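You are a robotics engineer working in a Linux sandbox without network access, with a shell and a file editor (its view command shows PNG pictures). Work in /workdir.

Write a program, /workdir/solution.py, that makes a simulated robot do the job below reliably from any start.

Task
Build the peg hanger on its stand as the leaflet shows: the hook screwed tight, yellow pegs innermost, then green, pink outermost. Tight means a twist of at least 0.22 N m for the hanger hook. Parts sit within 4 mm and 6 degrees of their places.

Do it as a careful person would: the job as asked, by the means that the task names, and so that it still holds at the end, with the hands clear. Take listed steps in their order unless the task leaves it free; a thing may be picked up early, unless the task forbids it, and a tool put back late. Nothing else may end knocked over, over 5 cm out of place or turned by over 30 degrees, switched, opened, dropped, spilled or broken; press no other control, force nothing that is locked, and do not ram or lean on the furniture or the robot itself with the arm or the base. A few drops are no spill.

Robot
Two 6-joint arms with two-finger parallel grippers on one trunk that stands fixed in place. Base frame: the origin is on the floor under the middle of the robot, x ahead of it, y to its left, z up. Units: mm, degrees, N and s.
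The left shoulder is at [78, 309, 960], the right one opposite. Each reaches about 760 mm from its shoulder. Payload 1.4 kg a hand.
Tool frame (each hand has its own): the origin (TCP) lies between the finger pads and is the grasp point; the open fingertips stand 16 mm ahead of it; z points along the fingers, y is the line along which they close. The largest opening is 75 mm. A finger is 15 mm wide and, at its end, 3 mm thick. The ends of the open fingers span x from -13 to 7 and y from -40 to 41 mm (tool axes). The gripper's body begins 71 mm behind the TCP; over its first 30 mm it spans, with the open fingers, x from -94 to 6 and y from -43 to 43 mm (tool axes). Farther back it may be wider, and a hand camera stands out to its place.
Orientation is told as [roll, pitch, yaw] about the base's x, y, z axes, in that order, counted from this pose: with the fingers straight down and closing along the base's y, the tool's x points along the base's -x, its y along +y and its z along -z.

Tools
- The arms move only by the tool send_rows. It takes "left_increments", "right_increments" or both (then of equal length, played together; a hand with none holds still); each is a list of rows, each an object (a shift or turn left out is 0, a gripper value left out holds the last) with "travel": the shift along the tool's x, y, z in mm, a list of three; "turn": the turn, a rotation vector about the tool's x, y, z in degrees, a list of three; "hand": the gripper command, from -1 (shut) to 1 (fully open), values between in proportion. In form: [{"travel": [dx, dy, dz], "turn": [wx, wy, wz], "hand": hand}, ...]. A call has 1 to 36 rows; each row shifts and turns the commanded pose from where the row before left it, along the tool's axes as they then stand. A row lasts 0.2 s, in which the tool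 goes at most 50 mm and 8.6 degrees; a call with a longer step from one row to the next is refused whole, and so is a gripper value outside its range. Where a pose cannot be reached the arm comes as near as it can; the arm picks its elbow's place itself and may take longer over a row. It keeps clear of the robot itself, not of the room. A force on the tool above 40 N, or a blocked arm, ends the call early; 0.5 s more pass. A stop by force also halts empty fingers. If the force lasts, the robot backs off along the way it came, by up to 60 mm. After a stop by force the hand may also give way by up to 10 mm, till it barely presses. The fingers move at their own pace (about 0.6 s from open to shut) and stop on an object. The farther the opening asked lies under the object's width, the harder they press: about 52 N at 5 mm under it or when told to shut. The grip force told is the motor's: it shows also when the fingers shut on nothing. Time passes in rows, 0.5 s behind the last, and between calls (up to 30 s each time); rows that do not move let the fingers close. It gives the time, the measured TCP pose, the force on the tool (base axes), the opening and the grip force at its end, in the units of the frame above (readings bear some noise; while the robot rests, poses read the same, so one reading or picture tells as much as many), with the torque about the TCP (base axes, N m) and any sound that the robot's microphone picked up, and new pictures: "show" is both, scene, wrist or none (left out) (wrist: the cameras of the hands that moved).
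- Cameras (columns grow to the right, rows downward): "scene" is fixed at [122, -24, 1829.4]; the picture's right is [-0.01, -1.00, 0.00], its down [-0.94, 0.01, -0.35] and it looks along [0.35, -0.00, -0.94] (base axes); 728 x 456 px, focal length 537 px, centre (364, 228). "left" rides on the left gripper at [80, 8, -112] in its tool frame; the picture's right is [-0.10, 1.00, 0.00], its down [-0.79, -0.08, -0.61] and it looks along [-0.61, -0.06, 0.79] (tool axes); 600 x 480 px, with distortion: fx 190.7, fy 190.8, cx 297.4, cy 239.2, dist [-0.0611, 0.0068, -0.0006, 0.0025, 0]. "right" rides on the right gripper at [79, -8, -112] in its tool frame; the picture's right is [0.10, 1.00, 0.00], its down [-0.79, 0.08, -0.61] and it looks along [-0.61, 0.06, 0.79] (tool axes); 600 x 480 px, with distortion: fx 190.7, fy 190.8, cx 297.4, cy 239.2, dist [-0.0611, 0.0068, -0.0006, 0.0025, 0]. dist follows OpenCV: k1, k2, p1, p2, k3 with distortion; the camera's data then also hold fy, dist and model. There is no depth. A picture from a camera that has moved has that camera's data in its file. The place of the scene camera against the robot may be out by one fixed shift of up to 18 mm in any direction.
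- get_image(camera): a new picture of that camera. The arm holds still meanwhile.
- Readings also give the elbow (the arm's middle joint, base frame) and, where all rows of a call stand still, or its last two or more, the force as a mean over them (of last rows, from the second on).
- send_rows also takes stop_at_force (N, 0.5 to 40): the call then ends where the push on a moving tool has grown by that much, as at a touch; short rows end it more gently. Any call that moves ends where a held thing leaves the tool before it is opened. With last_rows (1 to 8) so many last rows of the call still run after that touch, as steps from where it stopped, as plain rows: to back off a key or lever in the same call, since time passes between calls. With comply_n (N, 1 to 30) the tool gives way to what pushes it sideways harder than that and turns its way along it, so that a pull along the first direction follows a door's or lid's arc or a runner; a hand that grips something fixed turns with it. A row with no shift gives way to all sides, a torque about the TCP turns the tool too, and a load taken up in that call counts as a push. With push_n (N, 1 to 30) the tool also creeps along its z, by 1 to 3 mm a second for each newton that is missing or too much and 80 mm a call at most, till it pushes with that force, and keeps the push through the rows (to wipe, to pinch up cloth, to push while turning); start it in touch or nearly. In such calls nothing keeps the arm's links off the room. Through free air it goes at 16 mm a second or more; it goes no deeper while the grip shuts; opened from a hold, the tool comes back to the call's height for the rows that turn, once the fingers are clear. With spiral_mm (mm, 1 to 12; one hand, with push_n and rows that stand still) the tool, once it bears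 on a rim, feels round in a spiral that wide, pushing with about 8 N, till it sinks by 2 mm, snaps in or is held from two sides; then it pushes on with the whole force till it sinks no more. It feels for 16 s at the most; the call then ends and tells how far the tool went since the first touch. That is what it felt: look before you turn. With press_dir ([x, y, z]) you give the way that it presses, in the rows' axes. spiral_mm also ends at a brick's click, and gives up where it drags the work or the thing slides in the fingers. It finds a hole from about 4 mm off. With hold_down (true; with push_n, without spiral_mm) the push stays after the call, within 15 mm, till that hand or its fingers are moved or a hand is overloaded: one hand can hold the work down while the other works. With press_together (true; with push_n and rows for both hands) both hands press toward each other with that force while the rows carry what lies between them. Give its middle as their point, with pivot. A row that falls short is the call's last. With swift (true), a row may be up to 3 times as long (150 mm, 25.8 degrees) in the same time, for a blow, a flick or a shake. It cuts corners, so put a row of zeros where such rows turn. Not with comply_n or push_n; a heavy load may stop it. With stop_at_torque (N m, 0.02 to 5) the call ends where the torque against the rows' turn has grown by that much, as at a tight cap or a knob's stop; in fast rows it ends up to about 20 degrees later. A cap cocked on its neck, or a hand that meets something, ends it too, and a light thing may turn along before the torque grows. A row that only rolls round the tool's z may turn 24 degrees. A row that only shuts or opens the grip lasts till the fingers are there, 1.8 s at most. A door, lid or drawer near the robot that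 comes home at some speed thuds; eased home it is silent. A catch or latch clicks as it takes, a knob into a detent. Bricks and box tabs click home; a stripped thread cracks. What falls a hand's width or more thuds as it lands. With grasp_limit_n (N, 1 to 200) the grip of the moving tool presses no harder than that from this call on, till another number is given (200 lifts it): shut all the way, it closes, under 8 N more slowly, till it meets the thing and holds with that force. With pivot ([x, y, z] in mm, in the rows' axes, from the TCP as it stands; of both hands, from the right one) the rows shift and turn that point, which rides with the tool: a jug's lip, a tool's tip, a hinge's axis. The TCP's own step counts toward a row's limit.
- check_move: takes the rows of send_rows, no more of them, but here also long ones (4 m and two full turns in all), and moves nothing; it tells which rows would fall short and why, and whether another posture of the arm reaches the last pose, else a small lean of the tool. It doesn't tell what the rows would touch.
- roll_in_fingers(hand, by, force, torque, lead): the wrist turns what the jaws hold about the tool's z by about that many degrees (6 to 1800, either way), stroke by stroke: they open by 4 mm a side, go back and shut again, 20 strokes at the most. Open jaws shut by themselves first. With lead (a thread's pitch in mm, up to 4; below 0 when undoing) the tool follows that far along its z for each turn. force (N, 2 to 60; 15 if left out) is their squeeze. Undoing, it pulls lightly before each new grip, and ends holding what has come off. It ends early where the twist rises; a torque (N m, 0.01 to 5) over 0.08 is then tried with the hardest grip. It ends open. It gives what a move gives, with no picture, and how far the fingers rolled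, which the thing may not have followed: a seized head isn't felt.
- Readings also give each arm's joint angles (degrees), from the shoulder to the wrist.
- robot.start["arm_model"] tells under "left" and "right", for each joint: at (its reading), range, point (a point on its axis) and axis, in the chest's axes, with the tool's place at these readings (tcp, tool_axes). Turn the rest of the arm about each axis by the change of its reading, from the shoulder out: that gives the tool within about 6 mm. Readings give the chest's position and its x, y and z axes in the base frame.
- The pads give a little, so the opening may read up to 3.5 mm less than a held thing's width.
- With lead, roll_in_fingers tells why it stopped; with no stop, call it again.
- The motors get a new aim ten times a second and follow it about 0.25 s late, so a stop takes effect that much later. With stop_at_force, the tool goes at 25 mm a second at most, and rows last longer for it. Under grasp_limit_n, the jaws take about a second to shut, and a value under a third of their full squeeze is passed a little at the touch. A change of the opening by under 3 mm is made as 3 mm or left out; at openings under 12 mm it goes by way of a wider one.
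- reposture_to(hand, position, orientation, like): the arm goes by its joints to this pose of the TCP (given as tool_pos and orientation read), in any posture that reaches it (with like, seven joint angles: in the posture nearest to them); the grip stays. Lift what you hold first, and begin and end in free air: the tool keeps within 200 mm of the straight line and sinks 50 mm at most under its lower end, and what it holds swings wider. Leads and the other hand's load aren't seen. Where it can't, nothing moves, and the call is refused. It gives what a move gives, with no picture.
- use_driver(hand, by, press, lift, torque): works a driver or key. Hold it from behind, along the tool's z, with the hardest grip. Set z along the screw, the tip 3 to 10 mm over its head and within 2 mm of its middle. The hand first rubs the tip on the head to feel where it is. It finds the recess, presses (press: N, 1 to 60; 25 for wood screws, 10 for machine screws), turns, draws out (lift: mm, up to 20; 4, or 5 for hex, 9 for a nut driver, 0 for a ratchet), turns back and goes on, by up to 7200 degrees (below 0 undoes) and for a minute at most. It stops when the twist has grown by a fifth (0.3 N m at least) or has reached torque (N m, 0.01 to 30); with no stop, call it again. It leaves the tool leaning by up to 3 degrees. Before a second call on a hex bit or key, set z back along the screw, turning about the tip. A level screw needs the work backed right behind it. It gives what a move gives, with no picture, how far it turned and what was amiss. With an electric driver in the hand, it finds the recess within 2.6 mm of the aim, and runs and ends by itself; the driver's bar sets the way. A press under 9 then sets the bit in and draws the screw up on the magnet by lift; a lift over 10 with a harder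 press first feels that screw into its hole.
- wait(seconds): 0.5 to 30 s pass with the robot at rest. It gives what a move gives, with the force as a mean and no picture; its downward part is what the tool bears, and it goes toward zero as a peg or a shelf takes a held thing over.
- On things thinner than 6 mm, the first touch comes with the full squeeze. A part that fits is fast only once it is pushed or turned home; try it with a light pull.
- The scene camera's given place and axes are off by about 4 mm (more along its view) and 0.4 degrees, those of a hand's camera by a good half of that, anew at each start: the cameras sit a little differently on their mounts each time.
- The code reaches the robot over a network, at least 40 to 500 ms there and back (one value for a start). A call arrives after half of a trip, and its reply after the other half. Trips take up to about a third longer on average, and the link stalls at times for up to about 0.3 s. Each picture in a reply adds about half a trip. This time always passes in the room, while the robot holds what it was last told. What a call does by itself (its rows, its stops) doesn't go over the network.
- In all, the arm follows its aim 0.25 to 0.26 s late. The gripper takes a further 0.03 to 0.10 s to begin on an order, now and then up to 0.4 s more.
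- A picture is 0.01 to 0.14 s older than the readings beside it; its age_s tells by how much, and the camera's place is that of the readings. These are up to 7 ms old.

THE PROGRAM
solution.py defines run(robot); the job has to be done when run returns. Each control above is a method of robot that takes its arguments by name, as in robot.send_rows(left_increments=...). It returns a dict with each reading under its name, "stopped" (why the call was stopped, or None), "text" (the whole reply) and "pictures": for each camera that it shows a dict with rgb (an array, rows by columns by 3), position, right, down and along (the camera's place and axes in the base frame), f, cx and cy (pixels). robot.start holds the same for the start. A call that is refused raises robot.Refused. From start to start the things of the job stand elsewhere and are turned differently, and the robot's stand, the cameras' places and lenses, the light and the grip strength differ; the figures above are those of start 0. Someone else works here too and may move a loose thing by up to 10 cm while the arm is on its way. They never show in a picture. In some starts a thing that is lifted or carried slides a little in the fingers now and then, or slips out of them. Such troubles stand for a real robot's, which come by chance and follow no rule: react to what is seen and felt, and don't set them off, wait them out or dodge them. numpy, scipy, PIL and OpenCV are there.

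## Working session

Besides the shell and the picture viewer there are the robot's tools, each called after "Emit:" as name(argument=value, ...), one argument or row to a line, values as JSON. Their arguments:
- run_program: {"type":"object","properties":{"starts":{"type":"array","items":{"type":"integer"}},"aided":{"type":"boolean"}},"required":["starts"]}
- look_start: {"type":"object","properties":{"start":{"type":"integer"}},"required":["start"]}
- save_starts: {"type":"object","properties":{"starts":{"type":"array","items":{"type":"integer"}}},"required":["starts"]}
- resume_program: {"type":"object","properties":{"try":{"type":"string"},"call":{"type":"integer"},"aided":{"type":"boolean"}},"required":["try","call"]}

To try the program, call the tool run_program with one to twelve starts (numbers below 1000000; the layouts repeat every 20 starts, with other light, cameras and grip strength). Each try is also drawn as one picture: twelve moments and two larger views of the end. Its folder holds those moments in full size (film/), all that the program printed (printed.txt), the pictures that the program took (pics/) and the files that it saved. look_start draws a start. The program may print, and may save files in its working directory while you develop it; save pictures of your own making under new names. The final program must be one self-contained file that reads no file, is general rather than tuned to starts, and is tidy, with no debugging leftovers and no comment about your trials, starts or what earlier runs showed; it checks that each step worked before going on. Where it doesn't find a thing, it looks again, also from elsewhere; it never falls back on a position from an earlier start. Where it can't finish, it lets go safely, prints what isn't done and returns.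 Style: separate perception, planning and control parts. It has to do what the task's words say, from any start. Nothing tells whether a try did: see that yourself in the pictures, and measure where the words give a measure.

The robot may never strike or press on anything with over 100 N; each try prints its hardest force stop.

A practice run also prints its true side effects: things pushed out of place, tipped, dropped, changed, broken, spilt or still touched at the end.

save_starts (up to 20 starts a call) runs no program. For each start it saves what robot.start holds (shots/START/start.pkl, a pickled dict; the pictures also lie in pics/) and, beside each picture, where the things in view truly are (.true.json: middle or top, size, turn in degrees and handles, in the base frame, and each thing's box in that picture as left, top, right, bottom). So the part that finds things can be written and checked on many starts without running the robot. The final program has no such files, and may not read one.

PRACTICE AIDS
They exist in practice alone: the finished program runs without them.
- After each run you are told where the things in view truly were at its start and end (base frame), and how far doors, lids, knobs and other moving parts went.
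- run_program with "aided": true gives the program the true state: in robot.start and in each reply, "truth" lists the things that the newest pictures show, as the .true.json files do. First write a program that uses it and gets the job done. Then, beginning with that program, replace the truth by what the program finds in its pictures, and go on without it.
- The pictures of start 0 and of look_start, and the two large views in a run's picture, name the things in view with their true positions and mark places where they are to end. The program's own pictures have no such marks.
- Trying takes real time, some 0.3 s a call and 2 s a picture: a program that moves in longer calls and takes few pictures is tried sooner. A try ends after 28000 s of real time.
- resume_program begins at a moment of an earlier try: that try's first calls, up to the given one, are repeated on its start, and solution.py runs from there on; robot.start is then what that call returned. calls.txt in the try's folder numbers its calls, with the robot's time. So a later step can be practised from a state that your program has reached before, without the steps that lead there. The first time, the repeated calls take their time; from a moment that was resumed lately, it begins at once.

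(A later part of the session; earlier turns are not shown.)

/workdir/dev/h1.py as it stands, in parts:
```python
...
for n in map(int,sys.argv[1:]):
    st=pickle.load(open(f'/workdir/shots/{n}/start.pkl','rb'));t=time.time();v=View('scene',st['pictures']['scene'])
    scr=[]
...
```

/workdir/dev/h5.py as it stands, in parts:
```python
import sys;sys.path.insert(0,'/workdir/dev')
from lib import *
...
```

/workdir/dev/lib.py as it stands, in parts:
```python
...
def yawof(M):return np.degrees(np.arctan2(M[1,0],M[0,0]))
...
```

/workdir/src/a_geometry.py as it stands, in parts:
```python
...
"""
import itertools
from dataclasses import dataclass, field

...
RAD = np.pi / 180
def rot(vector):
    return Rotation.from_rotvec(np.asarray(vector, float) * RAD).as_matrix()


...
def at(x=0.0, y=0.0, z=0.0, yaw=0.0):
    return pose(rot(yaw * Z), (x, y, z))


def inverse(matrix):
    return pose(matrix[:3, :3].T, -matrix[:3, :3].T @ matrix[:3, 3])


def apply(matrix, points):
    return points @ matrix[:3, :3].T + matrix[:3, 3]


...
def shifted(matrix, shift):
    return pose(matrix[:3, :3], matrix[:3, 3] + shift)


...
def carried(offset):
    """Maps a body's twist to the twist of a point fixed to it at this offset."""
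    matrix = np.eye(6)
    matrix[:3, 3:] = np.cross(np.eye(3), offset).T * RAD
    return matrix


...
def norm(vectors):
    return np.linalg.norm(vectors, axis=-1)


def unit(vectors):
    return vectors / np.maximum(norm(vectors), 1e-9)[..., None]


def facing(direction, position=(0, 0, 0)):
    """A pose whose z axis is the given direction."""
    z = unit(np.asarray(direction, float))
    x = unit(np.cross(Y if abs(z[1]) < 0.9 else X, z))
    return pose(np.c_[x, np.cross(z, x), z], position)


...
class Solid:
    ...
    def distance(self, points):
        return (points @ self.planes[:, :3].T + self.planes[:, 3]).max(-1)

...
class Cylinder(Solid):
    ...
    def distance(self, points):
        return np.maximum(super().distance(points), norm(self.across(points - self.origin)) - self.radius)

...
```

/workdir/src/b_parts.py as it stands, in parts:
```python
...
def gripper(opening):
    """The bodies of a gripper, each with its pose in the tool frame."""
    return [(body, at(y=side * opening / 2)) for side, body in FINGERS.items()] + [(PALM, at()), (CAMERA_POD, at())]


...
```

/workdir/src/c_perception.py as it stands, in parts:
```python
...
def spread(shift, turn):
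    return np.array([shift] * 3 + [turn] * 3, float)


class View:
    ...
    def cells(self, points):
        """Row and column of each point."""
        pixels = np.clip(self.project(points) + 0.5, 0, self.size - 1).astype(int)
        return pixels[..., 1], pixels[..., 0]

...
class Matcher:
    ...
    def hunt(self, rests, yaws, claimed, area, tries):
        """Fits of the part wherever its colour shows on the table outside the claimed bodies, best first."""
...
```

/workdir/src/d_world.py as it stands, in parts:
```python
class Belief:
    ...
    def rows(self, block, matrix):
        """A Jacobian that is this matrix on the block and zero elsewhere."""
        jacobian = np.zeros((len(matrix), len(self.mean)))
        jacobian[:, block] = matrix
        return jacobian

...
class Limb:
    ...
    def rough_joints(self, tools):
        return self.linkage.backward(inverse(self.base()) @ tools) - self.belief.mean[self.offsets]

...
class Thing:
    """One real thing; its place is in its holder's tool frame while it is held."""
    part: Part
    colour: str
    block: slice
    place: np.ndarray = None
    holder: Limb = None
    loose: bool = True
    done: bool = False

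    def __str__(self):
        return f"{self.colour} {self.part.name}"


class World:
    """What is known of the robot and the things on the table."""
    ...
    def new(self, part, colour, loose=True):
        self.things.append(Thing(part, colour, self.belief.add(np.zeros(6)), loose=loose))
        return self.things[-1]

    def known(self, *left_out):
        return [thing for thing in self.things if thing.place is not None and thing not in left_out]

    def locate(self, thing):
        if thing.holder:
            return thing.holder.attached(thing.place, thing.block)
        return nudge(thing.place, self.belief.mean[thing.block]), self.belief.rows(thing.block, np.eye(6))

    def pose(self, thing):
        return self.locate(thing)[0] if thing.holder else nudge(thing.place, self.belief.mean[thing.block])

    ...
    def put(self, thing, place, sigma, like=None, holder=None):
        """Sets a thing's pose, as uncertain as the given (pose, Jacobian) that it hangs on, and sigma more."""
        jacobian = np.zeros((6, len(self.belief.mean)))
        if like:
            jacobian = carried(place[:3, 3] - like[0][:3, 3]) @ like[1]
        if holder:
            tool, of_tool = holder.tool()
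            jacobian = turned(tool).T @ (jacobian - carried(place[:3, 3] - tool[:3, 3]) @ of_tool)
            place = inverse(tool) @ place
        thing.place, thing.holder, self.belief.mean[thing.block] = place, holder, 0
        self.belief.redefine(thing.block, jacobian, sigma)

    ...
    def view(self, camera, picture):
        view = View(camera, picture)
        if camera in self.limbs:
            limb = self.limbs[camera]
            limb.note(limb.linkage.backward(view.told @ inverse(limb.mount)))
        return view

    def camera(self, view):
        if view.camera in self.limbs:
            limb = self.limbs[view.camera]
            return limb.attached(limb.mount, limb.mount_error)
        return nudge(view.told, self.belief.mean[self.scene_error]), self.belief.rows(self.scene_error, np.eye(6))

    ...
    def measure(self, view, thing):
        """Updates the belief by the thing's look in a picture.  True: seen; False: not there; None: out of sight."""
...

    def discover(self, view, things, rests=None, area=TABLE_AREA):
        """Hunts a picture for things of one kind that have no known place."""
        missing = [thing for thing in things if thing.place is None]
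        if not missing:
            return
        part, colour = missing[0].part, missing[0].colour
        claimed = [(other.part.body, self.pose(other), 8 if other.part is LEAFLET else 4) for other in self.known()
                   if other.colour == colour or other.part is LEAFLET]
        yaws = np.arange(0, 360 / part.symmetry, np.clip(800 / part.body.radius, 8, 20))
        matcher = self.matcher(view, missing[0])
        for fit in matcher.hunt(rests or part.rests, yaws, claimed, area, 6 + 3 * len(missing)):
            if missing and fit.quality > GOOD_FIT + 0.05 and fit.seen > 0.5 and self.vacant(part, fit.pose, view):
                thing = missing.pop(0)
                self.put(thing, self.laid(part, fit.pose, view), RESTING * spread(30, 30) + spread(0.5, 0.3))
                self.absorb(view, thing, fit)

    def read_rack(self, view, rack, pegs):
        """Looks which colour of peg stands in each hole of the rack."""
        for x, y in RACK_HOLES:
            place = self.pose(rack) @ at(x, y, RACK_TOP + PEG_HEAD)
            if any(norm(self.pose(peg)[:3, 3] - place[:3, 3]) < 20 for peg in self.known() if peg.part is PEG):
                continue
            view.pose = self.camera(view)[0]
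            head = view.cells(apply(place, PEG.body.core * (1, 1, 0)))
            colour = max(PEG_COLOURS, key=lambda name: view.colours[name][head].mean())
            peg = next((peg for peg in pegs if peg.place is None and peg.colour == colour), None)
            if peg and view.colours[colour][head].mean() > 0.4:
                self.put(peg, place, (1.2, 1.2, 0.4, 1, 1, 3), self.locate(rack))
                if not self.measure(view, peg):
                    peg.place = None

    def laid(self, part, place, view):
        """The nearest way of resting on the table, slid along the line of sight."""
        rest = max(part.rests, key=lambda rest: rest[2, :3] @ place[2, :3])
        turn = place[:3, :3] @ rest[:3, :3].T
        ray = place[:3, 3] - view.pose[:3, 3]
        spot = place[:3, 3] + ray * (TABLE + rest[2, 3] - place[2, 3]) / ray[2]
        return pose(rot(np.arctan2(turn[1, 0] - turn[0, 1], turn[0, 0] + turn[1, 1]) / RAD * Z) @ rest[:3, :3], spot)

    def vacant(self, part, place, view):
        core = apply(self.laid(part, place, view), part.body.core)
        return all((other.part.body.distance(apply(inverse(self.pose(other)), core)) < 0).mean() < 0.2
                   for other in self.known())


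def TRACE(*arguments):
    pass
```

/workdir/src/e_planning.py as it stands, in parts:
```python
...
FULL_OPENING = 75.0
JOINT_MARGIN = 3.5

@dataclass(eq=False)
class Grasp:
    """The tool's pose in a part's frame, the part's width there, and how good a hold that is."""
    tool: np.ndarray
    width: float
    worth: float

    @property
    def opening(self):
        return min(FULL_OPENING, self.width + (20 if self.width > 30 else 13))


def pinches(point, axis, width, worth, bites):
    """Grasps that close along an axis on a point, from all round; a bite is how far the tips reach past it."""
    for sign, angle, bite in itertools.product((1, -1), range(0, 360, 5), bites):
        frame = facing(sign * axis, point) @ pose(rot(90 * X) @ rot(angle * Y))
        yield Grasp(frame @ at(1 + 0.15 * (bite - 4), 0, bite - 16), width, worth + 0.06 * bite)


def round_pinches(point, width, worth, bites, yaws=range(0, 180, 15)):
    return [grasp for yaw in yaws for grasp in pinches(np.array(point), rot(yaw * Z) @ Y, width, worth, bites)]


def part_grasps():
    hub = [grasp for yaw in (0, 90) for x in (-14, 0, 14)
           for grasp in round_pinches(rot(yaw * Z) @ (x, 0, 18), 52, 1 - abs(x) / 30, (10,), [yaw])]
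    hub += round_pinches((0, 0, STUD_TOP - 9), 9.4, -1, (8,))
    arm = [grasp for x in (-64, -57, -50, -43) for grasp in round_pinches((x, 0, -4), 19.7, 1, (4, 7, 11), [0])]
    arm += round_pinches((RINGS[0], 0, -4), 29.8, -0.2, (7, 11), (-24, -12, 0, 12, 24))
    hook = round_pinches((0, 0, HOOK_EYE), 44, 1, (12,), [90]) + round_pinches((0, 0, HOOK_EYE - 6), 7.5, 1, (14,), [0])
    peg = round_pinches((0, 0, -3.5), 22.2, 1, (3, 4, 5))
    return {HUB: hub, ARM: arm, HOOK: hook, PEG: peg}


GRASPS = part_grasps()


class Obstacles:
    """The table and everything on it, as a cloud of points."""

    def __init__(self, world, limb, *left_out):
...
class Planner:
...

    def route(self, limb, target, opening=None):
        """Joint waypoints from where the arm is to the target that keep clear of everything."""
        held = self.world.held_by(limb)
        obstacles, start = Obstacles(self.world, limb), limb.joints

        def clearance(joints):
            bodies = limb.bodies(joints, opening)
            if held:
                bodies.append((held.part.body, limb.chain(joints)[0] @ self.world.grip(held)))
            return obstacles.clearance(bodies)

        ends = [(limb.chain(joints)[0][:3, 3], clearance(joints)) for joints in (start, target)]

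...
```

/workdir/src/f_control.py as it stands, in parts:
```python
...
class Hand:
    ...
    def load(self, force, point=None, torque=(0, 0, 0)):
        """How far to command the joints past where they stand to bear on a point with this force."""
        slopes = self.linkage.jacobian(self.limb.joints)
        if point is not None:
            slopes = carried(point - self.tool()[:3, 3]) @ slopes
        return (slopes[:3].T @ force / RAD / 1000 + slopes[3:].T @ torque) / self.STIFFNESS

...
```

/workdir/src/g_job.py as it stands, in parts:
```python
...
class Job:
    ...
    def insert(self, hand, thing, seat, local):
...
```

```bash
cd /workdir; python - <<'E'
p='src/e_planning.py';s=open(p).read()
head=s[:s.index('@dataclass(eq=False)\nclass Grasp')]
tail=s[s.index('    def route(self, limb, target, opening=None):'):]
mid='''@dataclass(eq=False)
class Grasp:
    """The tool's pose in a part's frame, the part's width there, and how good a hold that is.

    The plain grasps are a thinner set for searches over many places.
    """
    tool: np.ndarray
    width: float
    worth: float
    plain: bool = False

    @property
    def opening(self):
        return min(FULL_OPENING, self.width + (20 if self.width > 30 else 13))


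def pinches(point, width, worth, bites, yaws, plain=True):
    """Grasps that close on a point across the part's z, from all round; a bite is how far the tips reach past it."""
    grasps = []
    for yaw, sign, angle, bite in itertools.product(yaws, (1, -1), range(0, 360, 5), bites):
        frame = facing(sign * rot(yaw * Z) @ Y, point) @ pose(rot(90 * X) @ rot(angle * Y))
        grasps.append(Grasp(frame @ at(1 + 0.15 * (bite - 4), 0, bite - 16), width, worth + 0.06 * bite,
                            plain and angle % 10 == 0 and bite == bites[0]))
    return grasps


def part_grasps():
    hub = [grasp for yaw in (0, 90) for x in (-14, 0, 14)
           for grasp in pinches(rot(yaw * Z) @ (x, 0, 18), 52, 1 - abs(x) / 30, (10,), [yaw], x == 0)]
    hub += pinches((0, 0, STUD_TOP - 9), 9.4, -1, (8,), range(0, 180, 30))
    arm = [grasp for x in (-64, -57, -50, -43) for grasp in pinches((x, 0, -4), 19.7, 1, (7, 4, 11), [0], x == -57)]
    arm += pinches((RINGS[0], 0, -4), 29.8, -0.4, (7, 11), (-24, 0, 24))
    hook = pinches((0, 0, HOOK_EYE), 44, 1, (12,), [90]) + pinches((0, 0, HOOK_EYE - 6), 7.5, 1, (14,), [0])
    peg = [grasp for yaw in range(0, 180, 15) for grasp in pinches((0, 0, -3.5), 22.2, 1, (4, 3, 5), [yaw], yaw % 30 == 0)]
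    return {HUB: hub, ARM: arm, HOOK: hook, PEG: peg}


GRASPS = part_grasps()


class Obstacles:
    """The table and everything on it, as a cloud of points."""

    def __init__(self, world, bodies=()):
        things = [thing for thing in world.known() if not thing.holder]
        clouds = [apply(world.pose(thing), thing.part.body.cloud) for thing in things]
        clouds += [apply(place, body.corners) for body, place in bodies]
        self.owners = np.repeat([id(thing) for thing in things] + [0] * len(bodies), [len(cloud) for cloud in clouds])
        self.cloud = np.vstack(clouds)
        self.tree = cKDTree(self.cloud)

    def clearance(self, bodies, horizon=25.0, but=None):
        least = horizon
        for body, place in bodies:
            least = min(least, apply(place, body.corners)[:, 2].min() - TABLE)
            near = np.array(self.tree.query_ball_point(apply(place, body.centre), body.radius + max(least, 0)), int)
            near = near[self.owners[near] != id(but)]
            if len(near):
                least = min(least, body.distance(apply(inverse(place), self.cloud[near])).min())
        return least

    def elbow_room(self, tool, opening, away, but=None):
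        """A score for the space round the gripper there and on its way out."""
        bodies = [hand_at(shifted(tool, rise * unit(away)), opening) for rise in (0, 20, norm(away))]
        fingers = self.clearance([body for hand in bodies for body in hand[:2]], 4, but)
        if fingers < 1.2:
            return -np.inf
        rest = self.clearance([body for hand in bodies for body in hand[2:]], 15, but)
        return -np.inf if rest < 5 else (fingers - 4) / 6 + (rest - 15) / 15


def hand_at(tool, opening):
    return [(body, tool @ place) for body, place in gripper(opening)]


@functools.cache
def fits(part, grasp):
    """Whether the fingers can shut on the part there without meeting it elsewhere first."""
    cloud = apply(inverse(grasp.tool), part.body.cloud)
    gaps = [body.distance(apply(inverse(place), cloud)).min() for body, place in gripper(grasp.width + 2)]
    return min(gaps[:2]) > 0 and min(gaps[2:]) > 4


def way_out(depths, tools):
    """The shift that lifts a part straight out of a seat so deep, or off the table and toward the wrist."""
    depths = np.asarray(depths, float)[..., None]
    return np.where(depths > 0, np.maximum(depths + 14, 35) * Z, 50 * unit(Z - tools[..., :3, 2]))


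def ease(limb, tools, depths):
    """A score for working at these tool poses; minus infinity where the arm cannot."""
    scores, tilt = np.full(tools.shape[:-2], -np.inf, np.float32), np.arccos(np.clip(-tools[..., 2, 2], -1, 1)) / RAD
    down = tilt < 85
    low, high = tools[down], tools[down]
    high[:, :3, 3] += way_out(np.broadcast_to(depths, down.shape)[down], low)
    room = np.minimum(*(limb.linkage.room(limb.rough_joints(poses)) for poses in (low, high))) - JOINT_MARGIN
    scores[down] = np.where(room > 0, np.minimum(room, 20) / 25 - np.maximum(tilt[down] - 35, 0) / 40, -np.inf)
    return scores


@dataclass
class Station:
    """A pose that a part has or may get: on the table, or in a seat."""
    seat: Seat
    pose: np.ndarray
    thing: Thing = None

    @property
    def depth(self):
        return self.seat.depth if self.seat else 0


@dataclass
class Carry:
    """One pick and place: which hand takes which thing how, and where it brings it."""
    thing: Thing
    limb: Limb
    grasp: Grasp
    goal: Station
    score: float


class Planner:
    LEG_COST, FAIR = 4.5, -3.3

    def __init__(self, world):
        self.world = world

    def stations(self, seat):
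        return [Station(seat, self.world.pose(seat.base) @ local) for local in seat.poses]

    def table_stations(self, part, obstacles):
        """Ways to lay the part on free places of the table."""
        grid = np.stack(np.meshgrid(*map(np.arange, *TABLE_AREA, (40, 40)), [TABLE]), -1).reshape(-1, 3)
        stations = []
        for rest, yaw in itertools.product(part.rests[:1], range(0, 360 // part.symmetry, 15)):
            base = at(yaw=yaw) @ rest
            points = apply(base, part.body.core[:25]) + grid[:, None]
            gaps = obstacles.tree.query(points, distance_upper_bound=50)[0].min(1)
            inside = ((points[..., :2] > TABLE_AREA[0] + 20) & (points[..., :2] < TABLE_AREA[1] - 150)).all((1, 2))
            stations += [Station(None, shifted(base, spot)) for spot in grid[(gaps > 40) & inside]]
        return stations

    def plan(self, things, seat, stopovers=(), grip=None):
        """The first carry on the best way to bring one of the things to the seat, or None."""
        part, obstacles, goals = things[0].part, Obstacles(self.world), self.stations(seat)
        best = self.search(obstacles, things, goals, [], [] if grip else GRASPS[part], grip)
        if best is None or best.score < self.FAIR:
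            stops = [station for other in stopovers for station in self.stations(other)]
            plain = [grasp for grasp in GRASPS[part] if grasp.plain]
            other = self.search(obstacles, things, goals, stops or self.table_stations(part, obstacles), plain, grip)
            best = max(filter(None, (best, other)), key=lambda carry: carry.score, default=None)
        return best

    def search(self, obstacles, things, goals, stops, grasps, grip):
        """Finds the best chain of carries; the room for the gripper is checked only along chains that look best."""
        starts = [Station(thing.seat, self.world.pose(thing), thing) for thing in things]
        stations, grasps, part = starts + goals + stops, grasps + [grip] * bool(grip), things[0].part
        tools = np.array([station.pose for station in stations])[:, None] @ np.array([grasp.tool for grasp in grasps])
        depths = np.array([station.depth for station in stations])[:, None]
        holds = list(itertools.product(self.world.limbs.values(), grasps))
        scores = np.hstack([ease(limb, tools, depths) for limb in self.world.limbs.values()])
        if grip:
            held = np.array([grasp is grip and limb is things[0].holder for limb, grasp in holds])
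            scores[0], scores[:, [grasp is grip for _, grasp in holds] & ~held] = np.where(held, 0, -np.inf), -np.inf
        usable = np.flatnonzero(np.isfinite(scores).sum(0) > 1)
        scores, holds = scores[:, usable], [holds[index] for index in usable]
        worths = np.array([grasp.worth - self.LEG_COST for _, grasp in holds], np.float32)
        best, checked = None, {(0, hold) for hold in range(len(holds)) if grip}
        for trial in range(900 if holds else 0):
            hope, chain = best_chain(scores, worths, len(starts), len(goals), 4 if stops else 1)
            if hope <= (best.score + 0.003 * trial if best else -np.inf):
                break
            for index, hold in set(chain) - checked:
                station, grasp = stations[index], holds[hold][1]
                tool = station.pose @ grasp.tool
                if grasp is not grip and not fits(part, grasp):
                    scores[:, hold] = -np.inf
                    break
                room = obstacles.elbow_room(tool, grasp.opening, way_out(station.depth, tool), station.thing)
                scores[index, hold] += room
                if index >= len(starts) + len(goals) and room < -0.5:
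                    scores[index] -= 0.1
                checked.add((index, hold))
            score = sum(scores[index, hold] + worths[hold] / 2 for index, hold in chain)
            if score > (best.score if best else -np.inf):
                best = Carry(stations[chain[0][0]].thing, *holds[chain[0][1]], stations[chain[1][0]], score)
        return best

'''
tail=tail.replace('''        obstacles, start = Obstacles(self.world, limb), limb.joints
''','''        other = next(other for other in self.world.limbs.values() if other is not limb)
        obstacles, start = Obstacles(self.world, other.bodies()), limb.joints
''')
tail+='''

def best_chain(scores, worths, starts, goals, legs):
    """The best score, and its pairs of station and hold, on the way from a start to a goal in so many legs at most.

    The rows of scores are the starts, then the goals, then stops on the way; its columns are the holds.
    """
    value, arrivals, departures = np.full(len(scores), -np.inf, np.float32), [], []
    for _ in range(legs):
        value[:starts], value[starts:starts + goals] = -np.inf, 0
        arriving = scores + value[:, None]
        leaving = scores + (arriving.max(0) + worths)
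        value = leaving.max(1)
        arrivals.insert(0, arriving)
        departures.insert(0, leaving)
    station, chain = value[:starts].argmax(), []
    for arriving, leaving in zip(arrivals, departures):
        hold = leaving[station].argmax()
        chain.append((station, hold))
        station = arriving[:, hold].argmax()
        chain.append((station, hold))
        if station < starts + goals:
            break
    return value[:starts].max(), chain
'''
open(p,'w').write(head+mid+tail)
p='src/a_geometry.py';s=open(p).read()
s=s.replace('import itertools\n','import functools\nimport itertools\n');open(p,'w').write(s)

p='src/d_world.py';s=open(p).read()
s=s.replace('''    loose: bool = True
    done: bool = False

    def __str__(self):
        return f"{self.colour} {self.part.name}"
''','''    seat: "Seat" = None
    loose: bool = True

    def __str__(self):
        return f"{self.colour} {self.part.name}"


@dataclass(eq=False)
class Seat:
    """A place for a part on another thing: its poses there, how deep it goes in, and its leading point."""
    base: Thing
    poses: list
    depth: float
    tip: np.ndarray
''')
a=s.index('    def read_rack(');b=s.index('    def laid(')
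s=s[:a]+'''    def occupant(self, seat):
        return next((thing for thing in self.things if thing.seat is seat), None)

    def expect(self, view, thing, seat):
        """Looks whether a thing of unknown place is in this seat."""
        self.put(thing, self.pose(seat.base) @ seat.poses[0], (1.2, 1.2, 0.4, 1, 1, 3), self.locate(seat.base))
        if self.measure(view, thing):
            thing.seat = seat
        else:
            thing.place = None

    def read_holes(self, view, seats, pegs):
        """Looks which colour of peg stands in each of these seats."""
        for seat in seats:
            view.pose = self.camera(view)[0]
            head = view.cells(apply(self.pose(seat.base) @ seat.poses[0], PEG.body.core * (1, 1, 0)))
            colour = max(PEG_COLOURS, key=lambda name: view.colours[name][head].mean())
            peg = next((peg for peg in pegs if peg.place is None and peg.colour == colour), None)
            if peg and not self.occupant(seat) and view.colours[colour][head].mean() > 0.4:
                self.expect(view, peg, seat)

    def jostle(self, things, sigma):
        """Notes that these things may have shifted together, about the first of them."""
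        pivot = self.pose(things[0])[:3, 3]
        slopes = sum(self.belief.rows(thing.block, carried(self.pose(thing)[:3, 3] - pivot).T) for thing in things)
        self.belief.covariance += slopes.T @ np.diag(np.square(sigma)) @ slopes

'''+s[b:]
s=s.replace('def discover(self, view, things, rests=None, area=TABLE_AREA):','def discover(self, view, things, rests, area=TABLE_AREA):')
s=s.replace('matcher.hunt(rests or part.rests, yaws','matcher.hunt(rests, yaws')
s=s.replace('''                thing = missing.pop(0)
                self.put(thing, self.laid(part, fit.pose, view), RESTING * spread(30, 30) + spread(0.5, 0.3))
''','''                thing = missing.pop(0)
                self.put(thing, place, RESTING * spread(30, 30) + spread(0.5, 0.3))
''')
s=s.replace('''            if missing and fit.quality > GOOD_FIT + 0.05 and fit.seen > 0.5 and self.vacant(part, fit.pose, view):''','''            place = laid(rests, fit.pose, view.pose[:3, 3])
            if missing and fit.quality > GOOD_FIT + 0.05 and fit.seen > 0.5 and self.vacant(part, place):''')
a=s.index('    def laid(');b=s.index('def TRACE')
s=s[:a]+'''    def vacant(self, part, place):
        core = apply(place, part.body.core)
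        return all((other.part.body.distance(apply(inverse(self.pose(other)), core)) < 0).mean() < 0.2
                   for other in self.known())


def laid(rests, place, eye):
    """The nearest way of resting on the table, slid along the line of sight."""
    rest = max(rests, key=lambda rest: rest[2, :3] @ place[2, :3])
    turn = place[:3, :3] @ rest[:3, :3].T
    ray = place[:3, 3] - eye
    spot = place[:3, 3] + ray * (TABLE + rest[2, 3] - place[2, 3]) / ray[2]
    return pose(rot(np.arctan2(turn[1, 0] - turn[0, 1], turn[0, 0] + turn[1, 1]) / RAD * Z) @ rest[:3, :3], spot)


'''+s[b:]
s=s.replace('''        thing.place, thing.holder, self.belief.mean[thing.block] = place, holder, 0
''','''        thing.place, thing.holder, thing.seat, self.belief.mean[thing.block] = place, holder, None, 0
''')
open(p,'w').write(s)
E
cat > dev/h3.py <<'E'
"""dry run of the planner on the saved layouts"""
import sys;sys.path.insert(0,'/workdir/dev')
from lib import *
import json
print({p.name:(len(g),sum(x.plain for x in g)) for p,g in GRASPS.items()})
def d(M,c):
    t=M@c.grasp.tool;return f'az{np.degrees(np.arctan2(t[0,1]*-1,t[1,1])):.0f}/{np.degrees(np.arccos(-t[2,2])):.0f}'
def mount(W,P,things,seat,stops=()):
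    out=[]
    for leg in range(5):
        t=time.time();c=P.plan(things,seat,[s for s in stops if s is not seat and not W.occupant(s)])
        if c is None:out.append(f'NONE {time.time()-t:.0f}s');break
        out.append(f"{c.limb.side[0]} {c.score:.1f} w{c.grasp.width:.0f} {d(W.pose(c.thing),c)}>{d(c.goal.pose,c)}"+('' if c.goal.seat is seat else f'@{c.goal.pose[0,3]:.0f},{c.goal.pose[1,3]:.0f},{yawof(c.goal.pose):.0f}')+f' {time.time()-t:.0f}s')
        W.put(c.thing,c.goal.pose,np.zeros(6));c.thing.seat=c.goal.seat
        if c.goal.seat is seat:things.remove(c.thing);break
    return ' | '.join(out)
pegs='p' in sys.argv
for n in map(int,[a for a in sys.argv[1:] if a!='p']):
    st=pickle.load(open(f'/workdir/shots/{n}/start.pkl','rb'));W=World(st);tr=json.load(open(f'/workdir/shots/{n}/pics/000_scene.true.json'))['things']
    def add(p,c,M):t=W.new(p,c);W.put(t,M,np.zeros(6));return t
    stand=add(STAND,'wood',at(535,0,740,45));hub=[add(HUB,'white',at(*t['centre'][:2],740,t['yaw'])) for t in tr if 'hub' in t['name']] or [add(HUB,'white',at(600,180,740))]
    arms=[add(ARM,'blue',at(*t['centre'][:2],776,t['yaw'])) for t in tr if 'arm' in t['name']];A=list(arms);H=hub[0]
    rack=add(RACK,'wood',at(510,-300,740))
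    if len(arms)==4:M=W.pose(arms[0]).copy();M[:3,3]=np.mean([W.pose(a)[:3,3] for a in arms],0);M[2,3]=740;add(RAILS,'wood',M)
    P=Planner(W)
    print(n,'hub',W.pose(H)[:2,3].round(),mount(W,P,hub,Seat(stand,[at(z=POST_TOP,yaw=a) for a in range(0,360,90)],13,0)))
    W.put(H,at(535,0,740+POST_TOP,45),np.zeros(6))
    print('  arms yaw',round(yawof(W.pose(arms[0]))),len(arms))
    for y in (270,0,180,90)[:len(arms)]:print('   ',y+45,mount(W,P,arms,Seat(H,[at(yaw=y)@at(SOCKET-TONGUE,0,HUB_TOP+ARM_THICK)],20,0)))
    if pegs:
        add(HOOK,'white',at(535,0,740+POST_TOP+36.9,20))
        def ps(b,x,y,z):return Seat(b,[at(x,y,z+PEG_HEAD,a) for a in range(0,360,15)],79,0)
        rs=[ps(rack,x,y,RACK_TOP) for x,y in RACK_HOLES];PG=[]
        for i,s in enumerate(RANDOM.permutation(rs)):t=add(PEG,PEG_COLOURS[i%3],W.pose(rack)@s.poses[0]);t.seat=s;PG.append(t)
        for c,x in zip(PEG_COLOURS,RINGS):
            rings=sorted([ps(a,x,0,0) for a in A],key=lambda s:-W.pose(s.base)[0,3]-.3*W.pose(s.base)[1,3]);pp=[t for t in PG if t.colour==c]
            for s in rings:print('   ',c,(W.pose(s.base)@s.poses[0])[:2,3].round(),mount(W,P,pp,s,rings+rs))
E
python dev/h3.py p 0 17
```

```text
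{'hub': (1728, 576), 'arm': (2592, 288), 'hook': (288, 144), 'peg': (5184, 432)}
0 hub [551. 158.] l -1.3 w52 az-94/30>az-45/30 0s
  arms yaw -74 4
    315 l -3.0 w30 az-74/40>az-45/40 0s
    45 l -6.0 w30 az-98/10>az21/18@400,160,45 1s | r -1.2 w20 az45/27>az45/35 0s
    225 l -3.1 w30 az82/40>az21/40 0s
    135 l -2.9 w30 az82/35>az-69/35 0s
    yellow [583.  48.] r -4.5 w22 az-0/30>az60/30@487,-48,60 2s | l -2.4 w22 az-45/35>az-30/35 0s
    yellow [583. -48.] r -2.3 w22 az30/35>az30/35 0s
    yellow [487.  48.] r -2.0 w22 az30/35>az15/35 0s
    yellow [487. -48.] r -1.8 w22 az-0/25>az15/25 0s
    green [611.  76.] l -3.2 w22 az-45/50>az-60/50 0s
    green [611. -76.] r -2.2 w22 az-0/40>az30/40 0s
    green [459.  76.] r -1.8 w22 az-0/30>az45/30 0s
    green [459. -76.] r -1.8 w22 az-15/25>az15/25 0s
    pink [640. 105.] l -3.7 w22 az-30/60>az-30/60 1s
    pink [ 640. -105.] r -2.5 w22 az-0/45>az-0/45 0s
    pink [430. 105.] r -1.9 w22 az-0/35>az15/35 0s
    pink [ 430. -105.] r -1.7 w22 az-0/20>az-0/20 0s
17 hub [782. 181.] NONE 1s
  arms yaw -111 4
    315 l -6.0 w30 az-87/30>az24/23@640,280,0 1s | l -1.2 w20 az-0/27>az-45/35 0s
    45 l -6.0 w30 az45/20>az-129/27@400,-40,75 1s | r -1.2 w20 az75/27>az45/35 0s
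    225 l -3.1 w30 az45/40>az21/40 0s
    135 l -2.6 w30 az69/35>az-45/35 0s
    yellow [583.  48.] l -4.4 w22 az-60/70>az-75/70 2s
    yellow [583. -48.] r -2.2 w22 az-0/40>az30/40 0s
    yellow [487.  48.] r -1.9 w22 az-0/35>az45/35 0s
    yellow [487. -48.] r -1.8 w22 az-0/25>az15/25 0s
    green [611.  76.] l -3.5 w22 az-60/60>az-60/60 1s
    green [611. -76.] r -2.3 w22 az15/40>az30/40 0s
    green [459.  76.] r -1.8 w22 az15/30>az45/30 0s
    green [459. -76.] r -1.8 w22 az-15/25>az15/25 0s
    pink [640. 105.] l -3.1 w22 az-45/50>az-45/50 0s
    pink [ 640. -105.] r -2.4 w22 az-0/45>az-0/45 0s
    pink [430. 105.] r -1.9 w22 az-0/35>az15/35 0s
    pink [ 430. -105.] r -1.7 w22 az-0/20>az-0/20 0s
```

```bash
cd /workdir; python - <<'E'
p='src/e_planning.py';s=open(p).read()
a=s.index('def pinches(');b=s.index('GRASPS = part_grasps()')
s=s[:a]+'''def pinches(point, width, worth, bites, yaws, plain=True, tilts=range(-180, 180, 5)):
    """Grasps that close on a point across the part's z; a bite is how far the tips reach past it."""
    return [Grasp(at(*point, yaw + half) @ pose(rot((180 - tilt) * Y)) @ at(1 + 0.15 * (bite - 4), 0, bite - 16),
                  width, worth + 0.06 * bite, plain and tilt % 10 == 0 and bite == bites[0])
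            for yaw, half, tilt, bite in itertools.product(yaws, (0, 180), tilts, bites)]


def part_grasps():
    hub = [grasp for yaw in (0, 90) for x in (-14, 0, 14)
           for grasp in pinches(rot(yaw * Z) @ (x, 0, 18), 52, 1 - abs(x) / 30, (10,), [yaw], x == 0)]
    hub += pinches((0, 0, STUD_TOP - 9), 9.4, -1, (8,), range(0, 180, 30))
    hub += pinches((0, 0, STUD_TOP - 4), 9.4, -1.5, (4, 7), range(0, 180, 10), tilts=range(54, 72, 2))
    arm = [grasp for x in (-64, -57, -50, -43) for grasp in pinches((x, 0, -4), 19.7, 1, (7, 4, 11), [0], x == -57)]
    arm += pinches((RINGS[0], 0, -4), 29.8, -0.4, (7, 11), (-24, 0, 24))
    hook = pinches((0, 0, HOOK_EYE), 44, 1, (12,), [90]) + pinches((0, 0, HOOK_EYE - 6), 7.5, 1, (14,), [0])
    peg = [grasp for yaw in range(0, 180, 15) for grasp in pinches((0, 0, -3.5), 22.2, 1, (4, 3, 5), [yaw], yaw % 30 == 0)]
    return {HUB: hub, ARM: arm, HOOK: hook, PEG: peg}


'''+s[b:]
open(p,'w').write(s)
E
python dev/h3.py $(seq 1 19) 2>&1 | cut -c1-170
```

```text
/workdir/dev/h3.py:7: RuntimeWarning: invalid value encountered in arccos
  t=M@c.grasp.tool;return f'az{np.degrees(np.arctan2(t[0,1]*-1,t[1,1])):.0f}/{np.degrees(np.arccos(-t[2,2])):.0f}'
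{'hub': (2376, 648), 'arm': (2592, 288), 'hook': (288, 144), 'peg': (5184, 432)}
1 hub [725. 240.] l -3.9 w9 az1/45>az-45/45 1s
  arms yaw -86 4
    315 l -3.1 w30 az-86/40>az-45/40 0s
    45 l -5.5 w20 az-86/40>az-0/32@440,-120,0 1s | r -1.2 w20 az-0/27>az45/35 0s
    225 l -3.2 w30 az70/35>az21/35 0s
    135 l -3.0 w30 az70/35>az-69/35 0s
2 hub [744. 202.] l -5.1 w9 az3/50>az-15/50 1s
  arms yaw -90 4
    315 l -3.1 w30 az-90/40>az-45/40 0s
    45 l -6.0 w30 az66/20>az-129/27@400,-40,75 1s | r -1.2 w20 az75/27>az45/35 0s
    225 l -3.1 w30 az66/40>az21/40 0s
    135 l -2.9 w30 az66/25>az-69/25 0s
3 hub [666. 200.] l -1.3 w52 az19/35>az-45/35 0s
  arms yaw -81 4
    315 l -3.0 w30 az-81/40>az-45/40 0s
    45 l -5.2 w20 az99/40>az-135/32@400,40,45 1s | r -1.2 w20 az45/27>az45/35 0s
    225 l -3.1 w30 az75/40>az21/40 0s
    135 l -3.0 w30 az75/35>az-69/35 0s
4 hub [689. 192.] l -2.1 w52 az-28/35>az-45/35 0s
  arms yaw -123 4
    315 l -6.0 w30 az33/20>az36/27@400,-40,-120 1s | l -1.2 w20 az-120/27>az-45/35 0s
    45 l -6.0 w30 az33/20>az-129/27@400,-40,75 1s | r -1.2 w20 az75/27>az45/35 0s
    225 l -3.1 w30 az33/40>az21/40 0s
    135 l -2.6 w30 az57/15>az-45/15 0s
5 hub [651. 237.] l -1.3 w52 az-25/30>az-45/30 0s
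  arms yaw -54 4
    315 l -3.0 w30 az-54/40>az-45/40 0s
    45 l -5.2 w20 az-54/40>az-0/32@440,-120,0 1s | r -1.2 w20 az-0/27>az45/35 0s
    225 r -4.0 w30 az102/55>az21/55 1s
    135 l -3.6 w30 az102/20>az-69/20 1s
6 hub [682. 204.] l -2.0 w52 az36/45>az-45/45 0s
  arms yaw -80 4
    315 l -3.4 w30 az-80/40>az-45/40 1s
    45 l -5.2 w20 az100/40>az-135/32@400,40,45 1s | r -1.2 w20 az45/27>az45/35 0s
    225 l -3.1 w30 az76/40>az21/40 0s
    135 l -2.9 w30 az76/35>az-69/35 0s
7 hub [668. 192.] l -1.8 w52 az38/45>az-45/45 0s
  arms yaw -118 4
    315 l -6.0 w30 az38/20>az36/27@400,-40,-120 1s | l -1.2 w20 az-120/27>az-45/35 0s
    45 l -6.0 w30 az38/20>az-129/27@400,-40,75 1s | r -1.2 w20 az75/27>az45/35 0s
    225 l -3.1 w30 az38/40>az21/40 0s
    135 l -2.6 w30 az62/15>az-45/15 0s
8 hub [698. 226.] l -2.1 w52 az-18/35>az-45/35 0s
  arms yaw -67 4
    315 l -3.0 w30 az-67/40>az-45/40 0s
    45 l -5.6 w20 az-67/50>az-0/42@440,-120,0 1s | r -1.2 w20 az-0/27>az45/35 0s
    225 l -3.5 w30 az89/35>az21/35 1s
    135 l -2.9 w30 az89/20>az-69/20 0s
9 hub [718. 238.] l -3.9 w9 az8/45>az-15/45 1s
  arms yaw -117 4
    315 l -6.0 w30 az39/20>az36/27@400,-40,-120 1s | l -1.2 w20 az-120/27>az-45/35 0s
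    45 l -6.0 w30 az39/20>az-129/27@400,-40,75 1s | r -1.2 w20 az75/27>az45/35 0s
    225 l -3.1 w30 az39/40>az21/40 0s
    135 l -2.9 w30 az39/35>az-69/35 0s
10 hub [536. 104.] l -1.3 w52 az-84/25>az-45/25 0s
  arms yaw -85 4
    315 l -3.5 w30 az-85/40>az-45/40 1s
    45 l -5.2 w20 az95/40>az-135/32@400,40,45 1s | r -1.2 w20 az45/27>az45/35 0s
    225 l -3.1 w30 az71/40>az21/40 0s
    135 l -2.9 w30 az71/35>az-69/35 0s
11 hub [596. 220.] l -1.3 w52 az-1/25>az-45/25 0s
  arms yaw -93 4
    315 l -6.0 w30 az63/20>az36/27@400,-40,-120 1s | l -1.2 w20 az-120/27>az-45/35 0s
    45 l -6.0 w30 az63/20>az-129/27@400,-40,75 1s | r -1.2 w20 az75/27>az45/35 0s
    225 l -3.2 w30 az63/40>az21/40 0s
    135 l -2.3 w20 az87/35>az-45/35 0s
12 hub [653. 266.] l -1.3 w52 az-17/30>az-45/30 0s
  arms yaw -88 4
    315 l -3.0 w30 az-88/40>az-45/40 0s
    45 l -5.3 w20 az-88/40>az-0/32@440,-120,0 1s | r -1.2 w20 az-0/27>az45/35 0s
    225 r -3.1 w30 az68/40>az21/40 0s
    135 l -3.0 w20 az92/35>az-45/35 0s
13 hub [691. 239.] l -1.8 w52 az-3/35>az-45/35 0s
  arms yaw -74 4
    315 l -3.0 w30 az-74/40>az-45/40 0s
    45 l -5.6 w20 az-74/50>az-0/42@440,-120,0 1s | r -1.2 w20 az-0/27>az45/35 0s
    225 l -3.6 w30 az82/35>az21/35 1s
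    135 l -2.9 w30 az82/20>az-69/20 0s
14 hub [695. 260.] l -1.7 w52 az8/35>az-45/35 0s
  arms yaw -67 4
    315 l -3.0 w30 az-67/40>az-45/40 0s
    45 l -5.1 w20 az-67/40>az-0/32@440,-120,0 1s | r -1.2 w20 az-0/27>az45/35 0s
    225 l -3.9 w30 az89/35>az21/35 1s
    135 l -3.3 w30 az89/20>az-69/20 1s
15 hub [660. 101.] l -1.5 w52 az-4/35>az-45/35 0s
  arms yaw -103 4
    315 l -6.0 w30 az53/20>az36/27@400,-40,-120 1s | l -1.2 w20 az-120/27>az-45/35 0s
    45 l -6.0 w30 az53/20>az-129/27@400,-40,75 1s | r -1.2 w20 az75/27>az45/35 0s
    225 l -3.1 w30 az53/40>az21/40 0s
    135 l -2.6 w30 az77/35>az-45/35 0s
16 hub [549. 135.] l -1.3 w52 az-90/25>az-45/25 0s
  arms yaw -110 4
    315 l -5.5 w20 az70/30>az60/38@440,40,-120 1s | l -1.4 w20 az-120/27>az-45/35 0s
    45 l -5.1 w20 az70/30>az-120/38@400,-120,60 1s | r -1.2 w20 az60/27>az45/35 0s
    225 l -3.1 w30 az46/40>az21/40 0s
    135 l -2.9 w30 az46/35>az-69/35 0s
17 hub [782. 181.] l -6.0 w9 az-9/62>az-55/62 1s
  arms yaw -111 4
    315 l -6.0 w30 az-87/nan>az24/8@440,360,0 1s | l -1.2 w20 az-0/27>az-45/35 0s
    45 l -6.0 w30 az45/20>az-129/27@400,-40,75 1s | r -1.2 w20 az75/27>az45/35 0s
    225 l -3.1 w30 az45/40>az21/40 0s
    135 l -2.6 w30 az69/15>az-45/15 0s
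18 hub [626. 252.] l -1.3 w52 az14/25>az-45/25 0s
  arms yaw -108 4
    315 l -5.9 w20 az72/40>az-135/32@400,80,45 1s | l -1.2 w20 az45/27>az-45/35 0s
    45 l -6.0 w30 az48/20>az-129/27@400,-40,75 1s | r -1.2 w20 az75/27>az45/35 0s
    225 l -3.1 w30 az48/40>az21/40 0s
    135 l -2.6 w30 az72/15>az-45/15 0s
19 hub [692. 205.] l -2.1 w52 az-19/35>az-45/35 0s
  arms yaw -51 4
    315 l -3.0 w30 az-51/40>az-45/40 0s
    45 l -5.1 w20 az-51/40>az-0/32@440,-120,0 1s | r -1.2 w20 az-0/27>az45/35 0s
    225 l -5.4 w20 az-51/50>az-105/42@360,-240,-105 1s | r -1.2 w20 az75/28>az45/20 0s
    135 l -5.8 w30 az-75/10>az36/18@400,40,60 1s | l -1.2 w20 az-120/28>az-45/20 0s
```

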